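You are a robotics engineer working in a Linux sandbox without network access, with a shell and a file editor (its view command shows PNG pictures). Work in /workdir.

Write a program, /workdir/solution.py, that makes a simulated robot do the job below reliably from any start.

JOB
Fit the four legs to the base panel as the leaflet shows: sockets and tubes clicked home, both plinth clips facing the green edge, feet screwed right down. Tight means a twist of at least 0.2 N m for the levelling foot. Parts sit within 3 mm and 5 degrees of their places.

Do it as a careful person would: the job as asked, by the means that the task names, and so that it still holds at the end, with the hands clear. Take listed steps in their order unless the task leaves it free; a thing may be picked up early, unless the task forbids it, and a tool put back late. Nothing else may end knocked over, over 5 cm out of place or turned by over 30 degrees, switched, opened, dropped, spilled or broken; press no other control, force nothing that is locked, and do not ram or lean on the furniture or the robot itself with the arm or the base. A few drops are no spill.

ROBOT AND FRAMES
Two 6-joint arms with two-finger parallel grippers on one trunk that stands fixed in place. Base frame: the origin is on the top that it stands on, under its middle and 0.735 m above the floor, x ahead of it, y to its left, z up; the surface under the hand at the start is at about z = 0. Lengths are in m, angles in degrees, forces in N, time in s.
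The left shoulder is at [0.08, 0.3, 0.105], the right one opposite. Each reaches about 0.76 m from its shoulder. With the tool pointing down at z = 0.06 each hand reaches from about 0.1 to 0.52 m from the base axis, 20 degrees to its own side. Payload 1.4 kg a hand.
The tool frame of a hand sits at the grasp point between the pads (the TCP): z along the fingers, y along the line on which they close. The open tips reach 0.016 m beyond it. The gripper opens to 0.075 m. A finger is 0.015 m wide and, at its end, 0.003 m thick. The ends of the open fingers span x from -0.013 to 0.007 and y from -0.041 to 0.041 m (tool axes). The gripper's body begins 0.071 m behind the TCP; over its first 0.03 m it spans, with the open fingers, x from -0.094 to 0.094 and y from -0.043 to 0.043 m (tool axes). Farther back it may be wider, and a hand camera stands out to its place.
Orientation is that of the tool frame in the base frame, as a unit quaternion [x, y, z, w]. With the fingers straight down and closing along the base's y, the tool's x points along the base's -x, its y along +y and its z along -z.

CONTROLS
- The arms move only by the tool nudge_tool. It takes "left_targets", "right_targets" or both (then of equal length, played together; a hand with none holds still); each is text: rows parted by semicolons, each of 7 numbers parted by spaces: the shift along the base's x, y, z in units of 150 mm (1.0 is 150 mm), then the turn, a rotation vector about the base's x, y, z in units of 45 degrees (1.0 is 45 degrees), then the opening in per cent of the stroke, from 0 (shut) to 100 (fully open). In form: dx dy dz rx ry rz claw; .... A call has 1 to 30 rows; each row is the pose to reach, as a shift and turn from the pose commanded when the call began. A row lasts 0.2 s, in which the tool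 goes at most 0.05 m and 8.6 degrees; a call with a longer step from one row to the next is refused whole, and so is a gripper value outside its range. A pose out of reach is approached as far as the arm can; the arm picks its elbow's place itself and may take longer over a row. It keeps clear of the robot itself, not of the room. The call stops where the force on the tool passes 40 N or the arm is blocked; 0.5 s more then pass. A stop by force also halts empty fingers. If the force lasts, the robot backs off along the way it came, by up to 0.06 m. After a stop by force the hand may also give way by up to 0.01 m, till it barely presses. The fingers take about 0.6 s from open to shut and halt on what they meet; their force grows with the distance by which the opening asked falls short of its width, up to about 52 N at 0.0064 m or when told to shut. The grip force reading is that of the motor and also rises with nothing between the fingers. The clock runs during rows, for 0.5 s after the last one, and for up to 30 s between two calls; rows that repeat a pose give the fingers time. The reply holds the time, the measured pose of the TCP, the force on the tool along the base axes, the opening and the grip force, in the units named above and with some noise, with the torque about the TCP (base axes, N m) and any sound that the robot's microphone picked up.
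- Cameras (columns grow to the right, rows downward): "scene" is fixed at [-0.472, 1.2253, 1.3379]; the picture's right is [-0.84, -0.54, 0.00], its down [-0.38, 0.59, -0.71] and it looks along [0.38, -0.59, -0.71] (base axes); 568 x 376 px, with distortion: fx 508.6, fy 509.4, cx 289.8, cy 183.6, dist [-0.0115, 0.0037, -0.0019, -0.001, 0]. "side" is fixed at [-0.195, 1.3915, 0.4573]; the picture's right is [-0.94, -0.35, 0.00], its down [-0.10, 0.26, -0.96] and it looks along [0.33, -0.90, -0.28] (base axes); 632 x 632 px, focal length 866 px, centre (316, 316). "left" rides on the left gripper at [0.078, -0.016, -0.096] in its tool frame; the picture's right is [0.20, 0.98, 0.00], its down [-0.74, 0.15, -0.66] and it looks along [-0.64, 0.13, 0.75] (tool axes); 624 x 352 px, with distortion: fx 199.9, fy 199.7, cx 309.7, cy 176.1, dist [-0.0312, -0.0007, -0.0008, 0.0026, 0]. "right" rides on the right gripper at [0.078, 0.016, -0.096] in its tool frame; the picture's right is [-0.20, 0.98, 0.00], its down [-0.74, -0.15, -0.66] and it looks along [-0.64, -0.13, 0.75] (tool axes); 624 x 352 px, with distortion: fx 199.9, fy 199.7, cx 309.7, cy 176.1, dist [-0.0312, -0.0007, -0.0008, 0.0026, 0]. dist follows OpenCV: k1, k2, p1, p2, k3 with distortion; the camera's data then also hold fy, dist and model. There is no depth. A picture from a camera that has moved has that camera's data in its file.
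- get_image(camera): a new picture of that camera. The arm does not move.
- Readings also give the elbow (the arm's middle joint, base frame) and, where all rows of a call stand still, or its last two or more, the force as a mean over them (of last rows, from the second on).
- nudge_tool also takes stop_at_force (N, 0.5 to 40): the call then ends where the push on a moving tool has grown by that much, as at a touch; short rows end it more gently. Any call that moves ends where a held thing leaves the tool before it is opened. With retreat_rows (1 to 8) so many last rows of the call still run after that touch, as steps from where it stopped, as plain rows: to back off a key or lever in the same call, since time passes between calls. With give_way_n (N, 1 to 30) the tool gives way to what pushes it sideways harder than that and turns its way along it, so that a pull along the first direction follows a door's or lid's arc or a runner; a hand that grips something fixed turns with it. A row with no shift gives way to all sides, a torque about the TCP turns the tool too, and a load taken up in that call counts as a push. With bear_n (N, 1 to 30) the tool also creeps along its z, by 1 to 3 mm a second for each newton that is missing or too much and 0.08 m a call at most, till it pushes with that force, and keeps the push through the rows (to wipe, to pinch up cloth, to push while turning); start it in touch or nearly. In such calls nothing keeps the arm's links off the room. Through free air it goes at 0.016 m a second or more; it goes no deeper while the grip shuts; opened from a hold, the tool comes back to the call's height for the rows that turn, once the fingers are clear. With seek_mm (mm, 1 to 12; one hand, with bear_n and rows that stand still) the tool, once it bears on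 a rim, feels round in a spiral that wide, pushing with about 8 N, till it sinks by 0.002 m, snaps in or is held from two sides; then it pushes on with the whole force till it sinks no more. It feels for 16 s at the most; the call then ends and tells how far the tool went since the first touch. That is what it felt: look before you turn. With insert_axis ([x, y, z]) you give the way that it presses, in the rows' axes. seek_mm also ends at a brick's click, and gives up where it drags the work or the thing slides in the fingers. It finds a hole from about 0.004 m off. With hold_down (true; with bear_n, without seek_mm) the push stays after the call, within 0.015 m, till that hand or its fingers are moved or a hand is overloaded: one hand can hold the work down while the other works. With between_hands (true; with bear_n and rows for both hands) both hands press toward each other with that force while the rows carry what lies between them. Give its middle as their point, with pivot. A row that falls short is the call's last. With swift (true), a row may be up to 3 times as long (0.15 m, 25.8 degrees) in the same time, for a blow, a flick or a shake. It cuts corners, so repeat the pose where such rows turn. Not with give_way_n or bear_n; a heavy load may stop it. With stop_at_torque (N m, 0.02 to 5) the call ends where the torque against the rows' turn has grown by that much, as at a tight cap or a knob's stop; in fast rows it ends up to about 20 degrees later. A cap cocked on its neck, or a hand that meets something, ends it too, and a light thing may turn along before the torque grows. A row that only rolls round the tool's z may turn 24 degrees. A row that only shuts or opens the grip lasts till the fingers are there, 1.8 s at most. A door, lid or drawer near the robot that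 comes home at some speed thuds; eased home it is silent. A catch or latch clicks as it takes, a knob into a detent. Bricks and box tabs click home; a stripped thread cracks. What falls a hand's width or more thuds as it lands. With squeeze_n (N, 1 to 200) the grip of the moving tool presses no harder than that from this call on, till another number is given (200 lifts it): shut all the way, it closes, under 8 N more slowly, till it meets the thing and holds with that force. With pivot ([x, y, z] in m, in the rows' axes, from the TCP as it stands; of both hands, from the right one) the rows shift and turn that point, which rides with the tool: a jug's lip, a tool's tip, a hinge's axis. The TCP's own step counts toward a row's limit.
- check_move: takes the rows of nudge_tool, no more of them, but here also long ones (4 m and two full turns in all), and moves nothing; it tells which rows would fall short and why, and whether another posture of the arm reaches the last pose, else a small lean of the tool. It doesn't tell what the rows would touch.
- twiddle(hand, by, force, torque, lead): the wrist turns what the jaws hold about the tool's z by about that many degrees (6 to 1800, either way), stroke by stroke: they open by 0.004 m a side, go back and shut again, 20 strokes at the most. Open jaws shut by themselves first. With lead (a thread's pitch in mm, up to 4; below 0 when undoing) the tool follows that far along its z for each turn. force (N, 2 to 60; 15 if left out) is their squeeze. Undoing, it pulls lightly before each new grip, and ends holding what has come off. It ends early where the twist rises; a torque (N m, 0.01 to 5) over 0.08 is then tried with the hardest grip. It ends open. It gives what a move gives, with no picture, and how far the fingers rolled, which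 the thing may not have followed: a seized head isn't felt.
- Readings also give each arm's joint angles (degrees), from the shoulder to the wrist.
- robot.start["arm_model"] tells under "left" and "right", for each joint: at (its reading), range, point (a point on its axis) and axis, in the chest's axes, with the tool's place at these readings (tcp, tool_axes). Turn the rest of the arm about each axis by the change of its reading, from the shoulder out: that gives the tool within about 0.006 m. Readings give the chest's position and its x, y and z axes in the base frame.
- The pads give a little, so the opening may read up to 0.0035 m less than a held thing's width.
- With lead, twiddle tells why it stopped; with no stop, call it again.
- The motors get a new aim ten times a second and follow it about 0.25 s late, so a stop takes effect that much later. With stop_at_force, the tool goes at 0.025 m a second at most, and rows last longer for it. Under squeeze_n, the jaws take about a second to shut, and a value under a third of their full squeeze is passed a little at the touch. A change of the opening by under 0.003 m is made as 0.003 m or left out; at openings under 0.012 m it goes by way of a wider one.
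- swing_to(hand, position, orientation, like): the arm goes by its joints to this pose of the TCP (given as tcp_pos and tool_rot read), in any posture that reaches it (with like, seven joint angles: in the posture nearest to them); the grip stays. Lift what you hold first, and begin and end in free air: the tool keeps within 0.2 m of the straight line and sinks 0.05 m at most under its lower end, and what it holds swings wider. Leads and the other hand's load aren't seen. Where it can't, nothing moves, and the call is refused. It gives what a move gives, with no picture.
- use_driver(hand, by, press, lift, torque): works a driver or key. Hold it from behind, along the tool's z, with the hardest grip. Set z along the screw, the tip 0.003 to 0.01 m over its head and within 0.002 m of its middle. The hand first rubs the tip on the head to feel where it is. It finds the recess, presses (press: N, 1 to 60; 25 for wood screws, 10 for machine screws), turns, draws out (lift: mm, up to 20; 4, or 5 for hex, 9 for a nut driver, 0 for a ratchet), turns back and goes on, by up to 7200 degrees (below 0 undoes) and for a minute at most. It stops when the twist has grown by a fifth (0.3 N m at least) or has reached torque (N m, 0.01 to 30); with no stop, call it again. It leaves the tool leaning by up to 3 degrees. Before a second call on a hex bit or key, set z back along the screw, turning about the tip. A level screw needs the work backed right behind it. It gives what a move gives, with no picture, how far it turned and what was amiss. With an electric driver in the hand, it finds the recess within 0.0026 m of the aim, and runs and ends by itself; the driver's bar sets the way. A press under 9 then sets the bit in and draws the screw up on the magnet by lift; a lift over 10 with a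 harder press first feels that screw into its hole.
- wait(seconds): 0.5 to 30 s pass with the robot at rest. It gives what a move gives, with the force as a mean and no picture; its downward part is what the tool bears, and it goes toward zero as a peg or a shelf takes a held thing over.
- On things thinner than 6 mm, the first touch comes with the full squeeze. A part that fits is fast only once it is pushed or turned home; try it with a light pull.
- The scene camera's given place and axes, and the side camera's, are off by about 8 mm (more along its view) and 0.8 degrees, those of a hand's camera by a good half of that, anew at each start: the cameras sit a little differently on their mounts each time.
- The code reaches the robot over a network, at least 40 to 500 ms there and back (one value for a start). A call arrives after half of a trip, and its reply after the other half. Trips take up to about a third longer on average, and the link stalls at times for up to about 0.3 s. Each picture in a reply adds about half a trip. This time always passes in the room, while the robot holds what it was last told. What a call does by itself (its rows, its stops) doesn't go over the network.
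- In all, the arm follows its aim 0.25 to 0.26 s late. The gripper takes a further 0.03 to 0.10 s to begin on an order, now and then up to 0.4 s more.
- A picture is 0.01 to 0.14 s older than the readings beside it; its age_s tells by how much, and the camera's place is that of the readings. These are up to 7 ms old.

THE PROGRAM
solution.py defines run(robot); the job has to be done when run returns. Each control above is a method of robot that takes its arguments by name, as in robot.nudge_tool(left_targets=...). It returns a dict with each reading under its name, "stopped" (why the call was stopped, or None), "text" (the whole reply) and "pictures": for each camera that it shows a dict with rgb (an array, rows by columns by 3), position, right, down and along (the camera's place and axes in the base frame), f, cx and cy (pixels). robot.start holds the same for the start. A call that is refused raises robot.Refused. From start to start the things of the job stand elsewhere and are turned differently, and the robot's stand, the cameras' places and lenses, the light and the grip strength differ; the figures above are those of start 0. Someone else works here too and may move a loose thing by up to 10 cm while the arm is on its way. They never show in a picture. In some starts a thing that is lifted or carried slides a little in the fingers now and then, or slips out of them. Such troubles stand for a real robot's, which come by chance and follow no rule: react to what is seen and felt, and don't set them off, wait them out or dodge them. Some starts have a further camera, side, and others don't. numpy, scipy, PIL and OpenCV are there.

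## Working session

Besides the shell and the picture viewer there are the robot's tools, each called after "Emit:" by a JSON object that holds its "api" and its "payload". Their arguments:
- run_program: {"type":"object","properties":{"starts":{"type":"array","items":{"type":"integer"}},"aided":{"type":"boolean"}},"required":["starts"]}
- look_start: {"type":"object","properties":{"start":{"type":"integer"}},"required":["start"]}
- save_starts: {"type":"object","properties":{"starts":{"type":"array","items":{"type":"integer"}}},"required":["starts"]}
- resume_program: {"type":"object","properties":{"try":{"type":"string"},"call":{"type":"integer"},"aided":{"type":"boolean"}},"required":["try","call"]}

Start 0 reads:
time: 0.0
left_tcp_pos: [0.3973, 0.2949, 0.115]
left_tool_rot: [-0.002, 1.0, -0.005, -0.007]
left_force: [-0.1, -0.3, -0.1]
left_torque: [-0.01, 0.01, 0.0]
left_finger_gap: 0.0749
left_grip_force: 0.0
left_joint angles: [0.5, 25.2, 0.0, 76.2, 79.4, 89.4, 0.7]
left_elbow: [0.1921, 0.2991, 0.344]
right_tcp_pos: [0.3975, -0.295, 0.1223]
right_tool_rot: [0.003, 1.0, 0.005, -0.01]
right_force: [0.5, 0.8, 0.3]
right_torque: [-0.03, -0.01, -0.03]
right_finger_gap: 0.0749
right_grip_force: 0.1
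right_joint angles: [0.5, 25.8, 0.0, 73.6, 81.7, 89.4, 0.7]
right_elbow: [0.1949, -0.299, 0.343]
chest position: [0.0001, 0.0001, 0.105]
chest axes: [[1.0, 0.0, 0.0], [0.0, 1.0, 0.0], [0.0, 0.0, 1.0]]
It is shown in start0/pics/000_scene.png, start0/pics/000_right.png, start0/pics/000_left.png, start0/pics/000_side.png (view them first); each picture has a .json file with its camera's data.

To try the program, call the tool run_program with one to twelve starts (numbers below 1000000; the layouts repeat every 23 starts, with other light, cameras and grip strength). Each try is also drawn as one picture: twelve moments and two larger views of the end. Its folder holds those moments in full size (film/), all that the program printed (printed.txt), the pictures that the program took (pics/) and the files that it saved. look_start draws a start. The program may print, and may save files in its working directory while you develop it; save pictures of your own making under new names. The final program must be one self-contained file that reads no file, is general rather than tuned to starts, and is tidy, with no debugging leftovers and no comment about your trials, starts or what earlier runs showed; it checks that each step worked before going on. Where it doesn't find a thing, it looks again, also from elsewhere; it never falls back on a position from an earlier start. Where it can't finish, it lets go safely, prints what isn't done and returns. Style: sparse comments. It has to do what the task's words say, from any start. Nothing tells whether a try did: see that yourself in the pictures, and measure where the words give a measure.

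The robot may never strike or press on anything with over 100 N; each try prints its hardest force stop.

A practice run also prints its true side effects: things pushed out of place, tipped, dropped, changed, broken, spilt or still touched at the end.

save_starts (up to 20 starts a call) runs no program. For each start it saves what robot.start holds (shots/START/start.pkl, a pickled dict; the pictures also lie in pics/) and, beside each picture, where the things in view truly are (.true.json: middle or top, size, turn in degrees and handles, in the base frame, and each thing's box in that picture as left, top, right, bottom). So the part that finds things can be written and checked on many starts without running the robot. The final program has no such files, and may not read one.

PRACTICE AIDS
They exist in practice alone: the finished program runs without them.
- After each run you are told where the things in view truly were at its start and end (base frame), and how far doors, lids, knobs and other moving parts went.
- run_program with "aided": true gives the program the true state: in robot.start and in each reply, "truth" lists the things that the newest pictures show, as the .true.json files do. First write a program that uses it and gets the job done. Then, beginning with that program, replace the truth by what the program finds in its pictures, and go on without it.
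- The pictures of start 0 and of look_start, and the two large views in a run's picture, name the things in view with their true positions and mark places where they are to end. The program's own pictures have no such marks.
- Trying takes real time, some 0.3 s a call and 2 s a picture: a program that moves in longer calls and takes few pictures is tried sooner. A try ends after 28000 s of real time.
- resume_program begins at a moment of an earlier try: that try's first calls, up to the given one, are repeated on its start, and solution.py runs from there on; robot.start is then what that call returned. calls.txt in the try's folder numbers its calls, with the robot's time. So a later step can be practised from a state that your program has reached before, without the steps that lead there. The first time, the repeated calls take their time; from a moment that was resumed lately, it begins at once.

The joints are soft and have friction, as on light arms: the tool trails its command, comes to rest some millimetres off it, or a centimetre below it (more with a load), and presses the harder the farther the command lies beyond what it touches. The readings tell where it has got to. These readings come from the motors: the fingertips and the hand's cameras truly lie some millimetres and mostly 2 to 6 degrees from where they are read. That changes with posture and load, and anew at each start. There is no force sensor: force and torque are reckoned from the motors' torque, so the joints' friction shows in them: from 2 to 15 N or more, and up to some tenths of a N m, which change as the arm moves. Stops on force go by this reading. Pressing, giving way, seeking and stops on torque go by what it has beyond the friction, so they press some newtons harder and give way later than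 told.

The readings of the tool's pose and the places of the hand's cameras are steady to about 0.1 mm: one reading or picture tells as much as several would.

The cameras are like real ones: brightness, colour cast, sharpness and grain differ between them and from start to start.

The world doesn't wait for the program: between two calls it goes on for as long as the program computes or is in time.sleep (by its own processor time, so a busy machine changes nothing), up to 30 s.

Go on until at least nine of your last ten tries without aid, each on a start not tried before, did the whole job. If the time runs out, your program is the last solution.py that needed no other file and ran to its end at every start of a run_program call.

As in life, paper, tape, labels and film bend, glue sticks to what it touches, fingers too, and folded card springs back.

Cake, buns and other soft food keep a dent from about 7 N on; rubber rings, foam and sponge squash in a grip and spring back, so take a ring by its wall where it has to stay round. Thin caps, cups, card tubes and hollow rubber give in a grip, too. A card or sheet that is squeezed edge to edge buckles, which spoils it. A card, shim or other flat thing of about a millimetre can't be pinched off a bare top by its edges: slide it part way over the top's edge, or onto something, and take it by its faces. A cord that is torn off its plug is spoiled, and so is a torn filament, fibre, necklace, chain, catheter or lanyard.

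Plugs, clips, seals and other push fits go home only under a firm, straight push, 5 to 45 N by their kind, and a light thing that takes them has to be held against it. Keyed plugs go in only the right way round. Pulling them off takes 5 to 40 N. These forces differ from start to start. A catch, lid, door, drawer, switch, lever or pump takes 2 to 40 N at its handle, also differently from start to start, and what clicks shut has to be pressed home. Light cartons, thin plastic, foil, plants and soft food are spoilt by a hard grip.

```bash
cd /workdir; ls -laR . | head -50; cat start0/pics/*.json; nproc; free -g; python3 -c "import sys, cv2, scipy, numpy; print(sys.version, cv2.__version__, scipy.__version__, numpy.__version__)"
```

```text
.:
total 16
drwxr-xr-x  4 agent agent 4096 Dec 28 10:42 .
drwxr-xr-x 22 root  root  4096 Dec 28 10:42 ..
drwxr-xr-x  2 agent agent 4096 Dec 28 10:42 pics
drwxr-xr-x  3 agent agent 4096 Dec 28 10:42 start0

./pics:
total 8
drwxr-xr-x 2 agent agent 4096 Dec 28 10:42 .
drwxr-xr-x 4 agent agent 4096 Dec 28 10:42 ..

./start0:
total 12
drwxr-xr-x 3 agent agent 4096 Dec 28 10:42 .
drwxr-xr-x 4 agent agent 4096 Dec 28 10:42 ..
drwxr-xr-x 2 agent agent 4096 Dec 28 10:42 pics

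./start0/pics:
total 1580
drwxr-xr-x 2 agent agent   4096 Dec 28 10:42 .
drwxr-xr-x 3 agent agent   4096 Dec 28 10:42 ..
-rw-r--r-- 1 agent agent    279 Jan  1  1970 000_left.json
-rw-r--r-- 1 agent agent 274320 Jan  1  1970 000_left.png
-rw-r--r-- 1 agent agent    277 Jan  1  1970 000_right.json
-rw-r--r-- 1 agent agent 338461 Jan  1  1970 000_right.png
-rw-r--r-- 1 agent agent    276 Jan  1  1970 000_scene.json
-rw-r--r-- 1 agent agent 362126 Jan  1  1970 000_scene.png
-rw-r--r-- 1 agent agent    198 Jan  1  1970 000_side.json
-rw-r--r-- 1 agent agent 611127 Jan  1  1970 000_side.png
{"position": [0.3202, 0.2803, 0.2123], "right": [-0.2073, 0.9782, -0.0064], "down": [0.7479, 0.1627, 0.6437], "along": [0.6307, 0.1287, -0.7653], "f": 199.9, "cx": 309.7, "cy": 176.1, "fy": 199.7, "dist": [-0.0312, -0.0007, -0.0008, 0.0026, 0], "model": "radial", "age_s": 0.124}{"position": [0.3199, -0.2798, 0.22], "right": [0.2074, 0.9783, 0.006], "down": [0.7523, -0.1635, 0.6382], "along": [0.6253, -0.1279, -0.7699], "f": 199.9, "cx": 309.7, "cy": 176.1, "fy": 199.7, "dist": [-0.0312, -0.0007, -0.0008, 0.0026, 0], "model": "radial", "age_s": 0.116}{"position": [-0.472, 1.2253, 1.3379], "right": [-0.8402, -0.5422, 0.0], "down": [-0.384, 0.595, -0.7061], "along": [0.3829, -0.5933, -0.7081], "f": 508.6, "cx": 289.8, "cy": 183.6, "fy": 509.4, "dist": [-0.0115, 0.0037, -0.0019, -0.001, 0], "model": "radial", "age_s": 0.112}{"position": [-0.195, 1.3915, 0.4573], "right": [-0.9379, -0.347, 0.0], "down": [-0.0955, 0.2582, -0.9614], "along": [0.3336, -0.9016, -0.2753], "f": 866.0, "cx": 316.0, "cy": 316.0, "age_s": 0.117}2
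               total        used        free      shared  buff/cache   available
Mem:               3           0           3           0           0           3
Swap:              0           0           0
3.13.15 (main, Aug  5 2026, 12:25:43) [GCC 15.3.0] 4.12.0 1.16.1 2.3.5
```

View /workdir/start0/pics/000_scene.png

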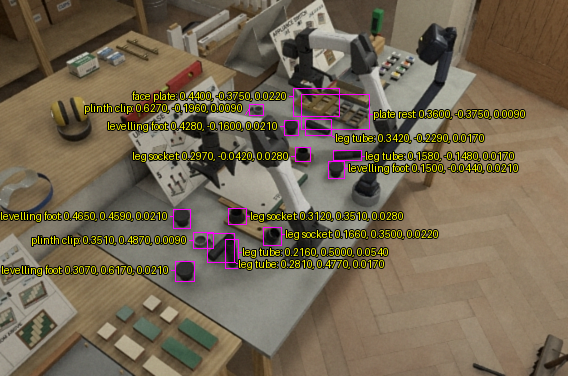

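View /workdir/start0/pics/000_right.png

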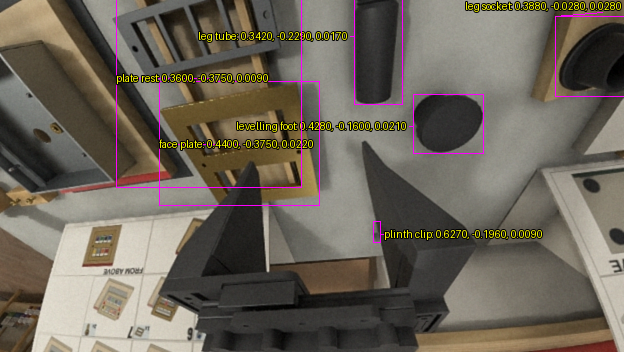

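View /workdir/start0/pics/000_left.png

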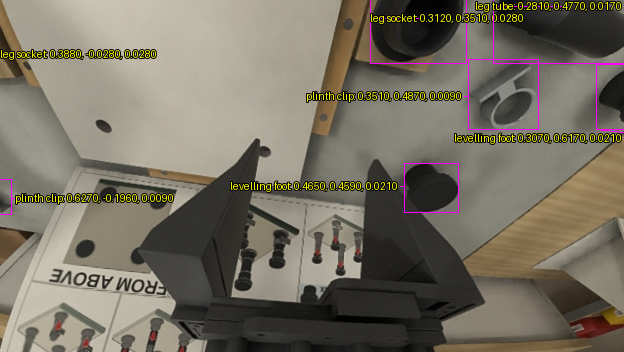

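View /workdir/start0/pics/000_side.png

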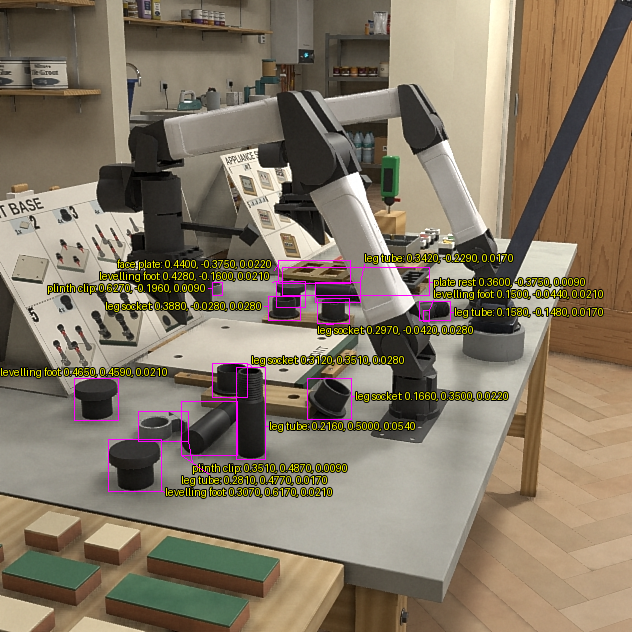

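Emit:
{"api": "save_starts", "payload": {"starts": [0,1,2,3,4,5,6,7,8,9,10,11,12,13,14,15,16,17,18,19]}}

```text
shots/0: start.pkl, pics/000_scene.true.json, pics/000_right.true.json, pics/000_left.true.json, pics/000_side.true.json
shots/1: start.pkl, pics/000_scene.true.json, pics/000_right.true.json, pics/000_left.true.json, pics/000_side.true.json
shots/2: start.pkl, pics/000_scene.true.json, pics/000_right.true.json, pics/000_left.true.json, pics/000_side.true.json
shots/3: start.pkl, pics/000_scene.true.json, pics/000_right.true.json, pics/000_left.true.json, pics/000_side.true.json
shots/4: start.pkl, pics/000_scene.true.json, pics/000_right.true.json, pics/000_left.true.json, pics/000_side.true.json
shots/5: start.pkl, pics/000_scene.true.json, pics/000_right.true.json, pics/000_left.true.json, pics/000_side.true.json
shots/6: start.pkl, pics/000_scene.true.json, pics/000_right.true.json, pics/000_left.true.json, pics/000_side.true.json
shots/7: start.pkl, pics/000_scene.true.json, pics/000_right.true.json, pics/000_left.true.json, pics/000_side.true.json
shots/8: start.pkl, pics/000_scene.true.json, pics/000_right.true.json, pics/000_left.true.json, pics/000_side.true.json
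shots/9: start.pkl, pics/000_scene.true.json, pics/000_right.true.json, pics/000_left.true.json, pics/000_side.true.json
shots/10: start.pkl, pics/000_scene.true.json, pics/000_right.true.json, pics/000_left.true.json, pics/000_side.true.json
shots/11: start.pkl, pics/000_scene.true.json, pics/000_right.true.json, pics/000_left.true.json, pics/000_side.true.json
shots/12: start.pkl, pics/000_scene.true.json, pics/000_right.true.json, pics/000_left.true.json, pics/000_side.true.json
shots/13: start.pkl, pics/000_scene.true.json, pics/000_right.true.json, pics/000_left.true.json, pics/000_side.true.json
shots/14: start.pkl, pics/000_scene.true.json, pics/000_right.true.json, pics/000_left.true.json, pics/000_side.true.json
shots/15: start.pkl, pics/000_scene.true.json, pics/000_right.true.json, pics/000_left.true.json, pics/000_side.true.json
shots/16: start.pkl, pics/000_scene.true.json, pics/000_right.true.json, pics/000_left.true.json, pics/000_side.true.json
shots/17: start.pkl, pics/000_scene.true.json, pics/000_right.true.json, pics/000_left.true.json, pics/000_side.true.json
shots/18: start.pkl, pics/000_scene.true.json, pics/000_right.true.json, pics/000_left.true.json, pics/000_side.true.json
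shots/19: start.pkl, pics/000_scene.true.json, pics/000_right.true.json, pics/000_left.true.json, pics/000_side.true.json
```

Emit:
{"api": "look_start", "payload": {"start": 1}}

```text
time: 0.0
left_tcp_pos: [0.1864, 0.6298, 0.1098]
left_tool_rot: [-0.01, 1.0, 0.002, -0.004]
left_force: [-0.9, -0.1, 0.5]
left_torque: [0.0, -0.01, -0.02]
left_finger_gap: 0.075
left_grip_force: 0.0
left_joint angles: [-62.5, 22.3, 0.0, 81.4, 76.4, 90.5, -61.4]
left_elbow: [0.115, 0.406, 0.349]
right_tcp_pos: [0.3983, -0.2947, 0.1224]
right_tool_rot: [-0.001, 1.0, 0.005, -0.009]
right_force: [-0.1, 0.4, -0.3]
right_torque: [0.01, -0.03, 0.03]
right_finger_gap: 0.075
right_grip_force: 0.1
right_joint angles: [0.5, 25.8, 0.0, 73.6, 81.6, 89.4, 0.5]
right_elbow: [0.1949, -0.2988, 0.343]
chest position: [-0.0, -0.0, 0.1052]
chest axes: [[1.0, 0.0, 0.0], [0.0, 1.0, 0.0], [0.0, 0.0, 1.0]]
pictures: runs/002_start1/pics/000_scene.png, runs/002_start1/pics/000_right.png, runs/002_start1/pics/000_left.png, runs/002_start1/pics/000_side.png
```

```bash
cd /workdir; ls shots/0 shots/0/pics; cat shots/0/pics/000_scene.true.json; echo; python3 -c "
import pickle
s=pickle.load(open('shots/0/start.pkl','rb'))
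for k,v in s.items():
    if k=='pictures':
        for c,p in v.items(): print(c,{a:(b.shape if a=='rgb' else b) for a,b in p.items()})
    else: print(k,':',v)
"
```

```text
shots/0:
pics
start.pkl

shots/0/pics:
000_left.json
000_left.png
000_left.true.json
000_right.json
000_right.png
000_right.true.json
000_scene.json
000_scene.png
000_scene.true.json
000_side.json
000_side.png
000_side.true.json
{"time_s": 0.0, "things": [{"name": "plinth clip", "centre": [0.351, 0.487, 0.009], "size": [0.046, 0.056, 0.018], "yaw": -33.0, "tilt": 0, "foot_top_z": [0.0, 0.018], "box": [193, 232, 213, 248]}, {"name": "plinth clip", "centre": [0.627, -0.196, 0.009], "size": [0.046, 0.056, 0.018], "yaw": 88.0, "tilt": 0, "foot_top_z": [0.0, 0.018], "box": [249, 104, 263, 115]}, {"name": "leg socket", "centre": [0.166, 0.35, 0.022], "size": [0.058, 0.058, 0.044], "yaw": 145.0, "tilt": 27, "foot_top_z": [-0.016, 0.061], "box": [263, 227, 281, 245]}, {"name": "leg tube", "centre": [0.216, 0.5, 0.054], "size": [0.034, 0.034, 0.107], "yaw": -90.0, "tilt": 0, "foot_top_z": [0.0, 0.107], "box": [225, 239, 238, 268]}, {"name": "levelling foot", "centre": [0.465, 0.459, 0.021], "size": [0.058, 0.058, 0.042], "yaw": -166.0, "tilt": 0, "foot_top_z": [0.0, 0.042], "box": [173, 209, 190, 228]}, {"name": "leg socket", "centre": [0.297, -0.042, 0.028], "size": [0.058, 0.058, 0.044], "yaw": -81.0, "tilt": 0, "foot_top_z": [0.006, 0.05], "box": [295, 147, 310, 161]}, {"name": "leg tube", "centre": [0.158, -0.148, 0.017], "size": [0.034, 0.034, 0.107], "yaw": -139.0, "tilt": 90, "foot_top_z": [0.0, 0.034], "box": [333, 150, 361, 160]}, {"name": "levelling foot", "centre": [0.428, -0.16, 0.021], "size": [0.058, 0.058, 0.042], "yaw": 67.0, "tilt": 0, "foot_top_z": [0.0, 0.042], "box": [284, 120, 298, 135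]}, {"name": "leg socket", "centre": [0.312, 0.351, 0.028], "size": [0.058, 0.058, 0.044], "yaw": -87.0, "tilt": 0, "foot_top_z": [0.006, 0.05], "box": [228, 208, 246, 224]}, {"name": "leg tube", "centre": [0.281, 0.477, 0.017], "size": [0.034, 0.034, 0.107], "yaw": -89.0, "tilt": 90, "foot_top_z": [0.0, 0.034], "box": [207, 233, 234, 262]}, {"name": "levelling foot", "centre": [0.307, 0.617, 0.021], "size": [0.058, 0.058, 0.042], "yaw": 45.0, "tilt": 0, "foot_top_z": [0.0, 0.042], "box": [175, 261, 194, 281]}, {"name": "leg socket", "centre": [0.388, -0.028, 0.028], "size": [0.058, 0.058, 0.044], "yaw": -81.0, "tilt": 0, "foot_top_z": [0.006, 0.05]}, {"name": "leg tube", "centre": [0.342, -0.229, 0.017], "size": [0.034, 0.034, 0.107], "yaw": 179.0, "tilt": 90, "foot_top_z": [0.0, 0.034], "box": [305, 119, 331, 135]}, {"name": "levelling foot", "centre": [0.15, -0.044, 0.021], "size": [0.058, 0.058, 0.042], "yaw": 121.0, "tilt": 0, "foot_top_z": [0.0, 0.042], "box": [328, 161, 344, 178]}, {"name": "face plate", "centre": [0.44, -0.375, 0.022], "size": [0.146, 0.146, 0.008], "yaw": -90.0, "tilt": 0, "foot_top_z": [0.018, 0.026], "box": [293, 88, 339, 116]}, {"name": "plate rest", "centre": [0.36, -0.375, 0.009], "size": [0.092, 0.31, 0.018], "yaw": -90.0, "tilt": 0, "foot_top_z": [0.0, 0.018], "box": [301, 94, 369, 129]}]}
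stopped : None
text : time: 0.0
left_tcp_pos: [0.3973, 0.2949, 0.115]
left_tool_rot: [-0.002, 1.0, -0.005, -0.007]
left_force: [-0.1, -0.3, -0.1]
left_torque: [-0.01, 0.01, 0.0]
left_finger_gap: 0.0749
left_grip_force: 0.0
left_joint angles: [0.5, 25.2, 0.0, 76.2, 79.4, 89.4, 0.7]
left_elbow: [0.1921, 0.2991, 0.344]
right_tcp_pos: [0.3975, -0.295, 0.1223]
right_tool_rot: [0.003, 1.0, 0.005, -0.01]
right_force: [0.5, 0.8, 0.3]
right_torque: [-0.03, -0.01, -0.03]
right_finger_gap: 0.0749
right_grip_force: 0.1
right_joint angles: [0.5, 25.8, 0.0, 73.6, 81.7, 89.4, 0.7]
right_elbow: [0.1949, -0.299, 0.343]
chest position: [0.0001, 0.0001, 0.105]
chest axes: [[1.0, 0.0, 0.0], [0.0, 1.0, 0.0], [0.0, 0.0, 1.0]]
time : 0.0
left_tcp_pos : [0.3973, 0.2949, 0.115]
left_tool_rot : [-0.002, 1.0, -0.005, -0.007]
left_force : [-0.1, -0.3, -0.1]
left_torque : [-0.01, 0.01, 0.0]
left_finger_gap : 0.0749
left_grip_force : 0.0
left_joint angles : [0.5, 25.2, 0.0, 76.2, 79.4, 89.4, 0.7]
left_elbow : [0.1921, 0.2991, 0.344]
right_tcp_pos : [0.3975, -0.295, 0.1223]
right_tool_rot : [0.003, 1.0, 0.005, -0.01]
right_force : [0.5, 0.8, 0.3]
right_torque : [-0.03, -0.01, -0.03]
right_finger_gap : 0.0749
right_grip_force : 0.1
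right_joint angles : [0.5, 25.8, 0.0, 73.6, 81.7, 89.4, 0.7]
right_elbow : [0.1949, -0.299, 0.343]
chest position : [0.0001, 0.0001, 0.105]
chest axes : [[1.0, 0.0, 0.0], [0.0, 1.0, 0.0], [0.0, 0.0, 1.0]]
scene {'position': array([-0.472 ,  1.2253,  1.3379]), 'right': array([-0.8402, -0.5422,  0.    ]), 'down': array([-0.384 ,  0.595 , -0.7061]), 'along': array([ 0.3829, -0.5933, -0.7081]), 'f': 508.6, 'cx': 289.8, 'cy': 183.6, 'fy': 509.4, 'dist': array([-0.0115,  0.0037, -0.0019, -0.001 ,  0.    ]), 'model': 'radial', 'age_s': 0.112, 'rgb': (376, 568, 3)}
right {'position': array([ 0.3199, -0.2798,  0.22  ]), 'right': array([0.2074, 0.9783, 0.006 ]), 'down': array([ 0.7523, -0.1635,  0.6382]), 'along': array([ 0.6253, -0.1279, -0.7699]), 'f': 199.9, 'cx': 309.7, 'cy': 176.1, 'fy': 199.7, 'dist': array([-0.0312, -0.0007, -0.0008,  0.0026,  0.    ]), 'model': 'radial', 'age_s': 0.116, 'rgb': (352, 624, 3)}
left {'position': array([0.3202, 0.2803, 0.2123]), 'right': array([-0.2073,  0.9782, -0.0064]), 'down': array([0.7479, 0.1627, 0.6437]), 'along': array([ 0.6307,  0.1287, -0.7653]), 'f': 199.9, 'cx': 309.7, 'cy': 176.1, 'fy': 199.7, 'dist': array([-0.0312, -0.0007, -0.0008,  0.0026,  0.    ]), 'model': 'radial', 'age_s': 0.124, 'rgb': (352, 624, 3)}
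side {'position': array([-0.195 ,  1.3915,  0.4573]), 'right': array([-0.9379, -0.347 ,  0.    ]), 'down': array([-0.0955,  0.2582, -0.9614]), 'along': array([ 0.3336, -0.9016, -0.2753]), 'f': 866.0, 'cx': 316.0, 'cy': 316.0, 'age_s': 0.117, 'rgb': (632, 632, 3)}
arm_model : {'left': {'at': [0.47, 25.19, 0.0, 76.16, 79.4, 89.38, 0.7], 'range': [[-148.0, 173.0], [-88.0, 118.0], [0.0, 0.0], [2.0, 175.0], [-88.0, 88.0], [2.0, 178.0], [-118.0, 118.0]], 'point': [[0.06, 0.3, -0.0409], [0.08, 0.2998, 0.0], [0.08, 0.2998, 0.0], [0.1924, 0.2989, 0.2389], [0.4444, 0.2968, 0.2495], [0.4829, 0.2965, 0.175], [0.4429, 0.2965, 0.1402]], 'axis': [[0.0, 0.0, -1.0], [0.0082, 1.0, 0.0], [0.0, 0.0, 0.0], [0.0082, 1.0, 0.0], [0.0082, 1.0, 0.0], [0.9999, -0.0082, -0.0131], [0.0131, 0.0108, 0.9999]], 'slides': [False, False, False, False, False, False, False], 'tcp': [0.3972, 0.2949, 0.0098], 'tool_axes': [[-0.9999, -0.004, 0.0132], [-0.0041, 0.9999, -0.0107], [-0.0131, -0.0108, -0.9999]]}, 'right': {'at': [0.45, 25.81, 0.0, 73.65, 81.68, 89.43, 0.72], 'range': [[-148.0, 173.0], [-88.0, 118.0], [0.0, 0.0], [2.0, 175.0], [-88.0, 88.0], [2.0, 178.0], [-118.0, 118.0]], 'point': [[0.06, -0.3, -0.0409], [0.08, -0.2998, 0.0], [0.08, -0.2998, 0.0], [0.1949, -0.2989, 0.2377], [0.4465, -0.2969, 0.2566], [0.4845, -0.2966, 0.1818], [0.4443, -0.2966, 0.1473]], 'axis': [[0.0, 0.0, 1.0], [-0.0079, 1.0, 0.0], [0.0, 0.0, 0.0], [-0.0079, 1.0, 0.0], [-0.0079, 1.0, 0.0], [-0.9998, -0.0079, 0.0199], [-0.02, 0.0098, -0.9998]], 'slides': [False, False, False, False, False, False, False], 'tcp': [0.3977, -0.2951, 0.0173], 'tool_axes': [[-0.9998, 0.0047, 0.02], [0.0049, 0.9999, 0.0097], [-0.02, 0.0098, -0.9998]]}}
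```

View /workdir/runs/002_start1/pics/000_scene.png

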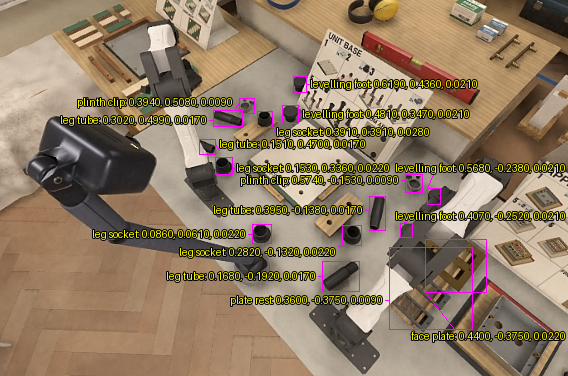

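View /workdir/runs/002_start1/pics/000_side.png

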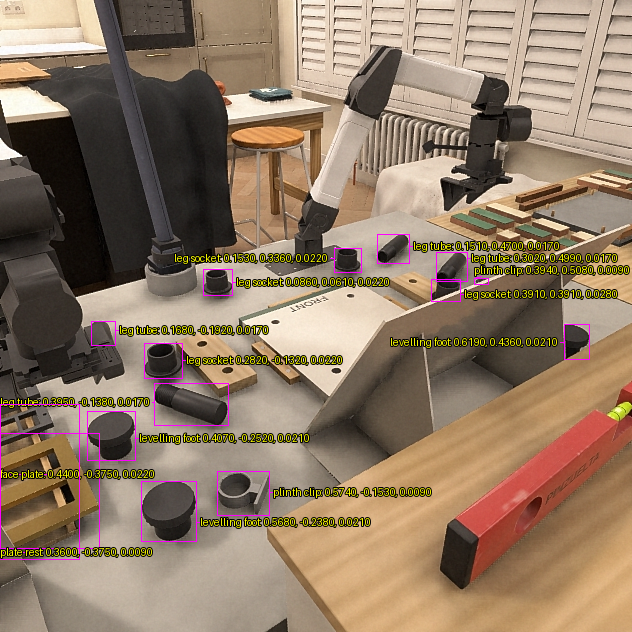

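```bash
cd /workdir; mkdir -p tmp; cat > tmp/mont.py <<'E'
import pickle, numpy as np, cv2, json
for g in range(4):
    ims=[]
    for s in range(g*6,min(g*6+6,20)):
        st=pickle.load(open(f'shots/{s}/start.pkl','rb'))
        im=st['pictures']['scene']['rgb'][:,:,::-1].copy()
        print(s, im.shape, st['pictures']['scene']['position'], list(st['pictures']), st['left_tcp_pos'], st['right_tcp_pos'], st['pictures']['left']['rgb'].shape, st['pictures']['left']['f'])
        im=cv2.resize(im,(852,564),interpolation=cv2.INTER_CUBIC)
        cv2.putText(im,str(s),(10,30),0,1,(0,255,255),2)
        ims.append(im)
    while len(ims)<6: ims.append(np.zeros_like(ims[0]))
    cv2.imwrite(f'tmp/m{g}.png',np.vstack([np.hstack(ims[i:i+2]) for i in (0,2,4)]))
E
python3 tmp/mont.py
```

```text
0 (376, 568, 3) [-0.472   1.2253  1.3379] ['scene', 'right', 'left', 'side'] [0.3973, 0.2949, 0.115] [0.3975, -0.295, 0.1223] (352, 624, 3) 199.9
1 (376, 568, 3) [-0.1054 -0.2832  0.948 ] ['scene', 'right', 'left', 'side'] [0.1864, 0.6298, 0.1098] [0.3983, -0.2947, 0.1224] (352, 624, 3) 199.9
2 (376, 568, 3) [1.0999 0.7918 1.0366] ['scene', 'right', 'left', 'side'] [0.3973, 0.2945, 0.1148] [0.3984, -0.2957, 0.1224] (352, 624, 3) 199.9
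3 (376, 568, 3) [-0.2668 -0.812   0.9886] ['scene', 'right', 'left', 'side'] [0.1947, 0.5222, 0.1138] [0.3973, -0.2949, 0.1221] (352, 624, 3) 199.9
4 (376, 568, 3) [0.5475 1.2918 0.9061] ['scene', 'right', 'left', 'side'] [0.1868, 0.6294, 0.1092] [0.3979, -0.2948, 0.1223] (352, 624, 3) 199.9
5 (376, 568, 3) [-0.3062 -0.4271  0.6911] ['scene', 'right', 'left', 'side'] [0.1866, 0.6299, 0.1092] [0.3982, -0.2955, 0.1218] (352, 624, 3) 199.9
6 (376, 568, 3) [1.2682 0.7066 0.8882] ['scene', 'right', 'left', 'side'] [0.3981, 0.2942, 0.114] [0.3978, -0.2951, 0.1218] (352, 624, 3) 199.9
7 (376, 568, 3) [-0.3494  1.257   1.2059] ['scene', 'right', 'left', 'side'] [0.3985, 0.2946, 0.1226] [0.3971, -0.2938, 0.1169] (352, 624, 3) 199.9
8 (376, 568, 3) [ 0.8448 -0.1192  0.9042] ['scene', 'right', 'left', 'side'] [0.1863, 0.6287, 0.1182] [0.3978, -0.2951, 0.1143] (352, 624, 3) 199.9
9 (376, 568, 3) [-0.2432 -0.9483  1.496 ] ['scene', 'right', 'left', 'side'] [0.3986, 0.2944, 0.114] [0.3981, -0.2958, 0.1215] (352, 624, 3) 199.9
10 (376, 568, 3) [0.8737 0.3857 0.938 ] ['scene', 'right', 'left', 'side'] [0.3982, 0.2948, 0.1247] [0.3988, -0.2948, 0.1243] (352, 624, 3) 199.9
11 (376, 568, 3) [-0.1754 -0.247   1.0014] ['scene', 'right', 'left', 'side'] [0.1865, 0.6297, 0.1074] [0.398, -0.295, 0.1224] (352, 624, 3) 199.9
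12 (376, 568, 3) [0.7294 0.8865 0.7925] ['scene', 'right', 'left', 'side'] [0.1858, 0.6285, 0.11] [0.3975, -0.2951, 0.1223] (352, 624, 3) 199.9
13 (376, 568, 3) [-0.2256 -1.1065  1.3161] ['scene', 'right', 'left', 'side'] [0.2326, 0.6109, 0.1094] [0.3979, -0.2954, 0.1221] (352, 624, 3) 199.9
14 (376, 568, 3) [-0.134  -0.4405  0.9371] ['scene', 'right', 'left', 'side'] [0.3979, 0.2948, 0.1202] [0.2698, -0.4632, 0.1264] (352, 624, 3) 199.9
15 (376, 568, 3) [1.0327 0.6992 0.6876] ['scene', 'right', 'left', 'side'] [0.1867, 0.6298, 0.1098] [0.3977, -0.2947, 0.123] (352, 624, 3) 199.9
16 (376, 568, 3) [0.0515 0.7149 1.007 ] ['scene', 'right', 'left', 'side'] [0.3973, 0.2945, 0.1143] [0.3986, -0.2945, 0.1223] (352, 624, 3) 199.9
17 (376, 568, 3) [-0.3216  0.6855  0.6594] ['scene', 'right', 'left', 'side'] [0.3976, 0.2944, 0.1139] [0.3971, -0.2948, 0.1221] (352, 624, 3) 199.9
18 (376, 568, 3) [-0.1425 -0.5496  0.7548] ['scene', 'right', 'left', 'side'] [0.2016, 0.5195, 0.1136] [0.3979, -0.2951, 0.1224] (352, 624, 3) 199.9
19 (376, 568, 3) [0.8343 0.373  0.957 ] ['scene', 'right', 'left', 'side'] [0.1866, 0.6296, 0.1092] [0.3974, -0.2953, 0.1223] (352, 624, 3) 199.9
```

Emit:
{"api": "save_starts", "payload": {"starts": [20,21,22,23,24,25,26,27,28,29,30,31,32,33,34,35,36,37,38,39]}}

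```text
shots/20: start.pkl, pics/000_scene.true.json, pics/000_right.true.json, pics/000_left.true.json, pics/000_side.true.json
shots/21: start.pkl, pics/000_scene.true.json, pics/000_right.true.json, pics/000_left.true.json, pics/000_side.true.json
shots/22: start.pkl, pics/000_scene.true.json, pics/000_right.true.json, pics/000_left.true.json, pics/000_side.true.json
shots/23: start.pkl, pics/000_scene.true.json, pics/000_right.true.json, pics/000_left.true.json, pics/000_side.true.json
shots/24: start.pkl, pics/000_scene.true.json, pics/000_right.true.json, pics/000_left.true.json, pics/000_side.true.json
shots/25: start.pkl, pics/000_scene.true.json, pics/000_right.true.json, pics/000_left.true.json, pics/000_side.true.json
shots/26: start.pkl, pics/000_scene.true.json, pics/000_right.true.json, pics/000_left.true.json, pics/000_side.true.json
shots/27: start.pkl, pics/000_scene.true.json, pics/000_right.true.json, pics/000_left.true.json, pics/000_side.true.json
shots/28: start.pkl, pics/000_scene.true.json, pics/000_right.true.json, pics/000_left.true.json, pics/000_side.true.json
shots/29: start.pkl, pics/000_scene.true.json, pics/000_right.true.json, pics/000_left.true.json, pics/000_side.true.json
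shots/30: start.pkl, pics/000_scene.true.json, pics/000_right.true.json, pics/000_left.true.json, pics/000_side.true.json
shots/31: start.pkl, pics/000_scene.true.json, pics/000_right.true.json, pics/000_left.true.json, pics/000_side.true.json
shots/32: start.pkl, pics/000_scene.true.json, pics/000_right.true.json, pics/000_left.true.json, pics/000_side.true.json
shots/33: start.pkl, pics/000_scene.true.json, pics/000_right.true.json, pics/000_left.true.json, pics/000_side.true.json
shots/34: start.pkl, pics/000_scene.true.json, pics/000_right.true.json, pics/000_left.true.json, pics/000_side.true.json
shots/35: start.pkl, pics/000_scene.true.json, pics/000_right.true.json, pics/000_left.true.json, pics/000_side.true.json
shots/36: start.pkl, pics/000_scene.true.json, pics/000_right.true.json, pics/000_left.true.json, pics/000_side.true.json
shots/37: start.pkl, pics/000_scene.true.json, pics/000_right.true.json, pics/000_left.true.json, pics/000_side.true.json
shots/38: start.pkl, pics/000_scene.true.json, pics/000_right.true.json, pics/000_left.true.json, pics/000_side.true.json
shots/39: start.pkl, pics/000_scene.true.json, pics/000_right.true.json, pics/000_left.true.json, pics/000_side.true.json
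```

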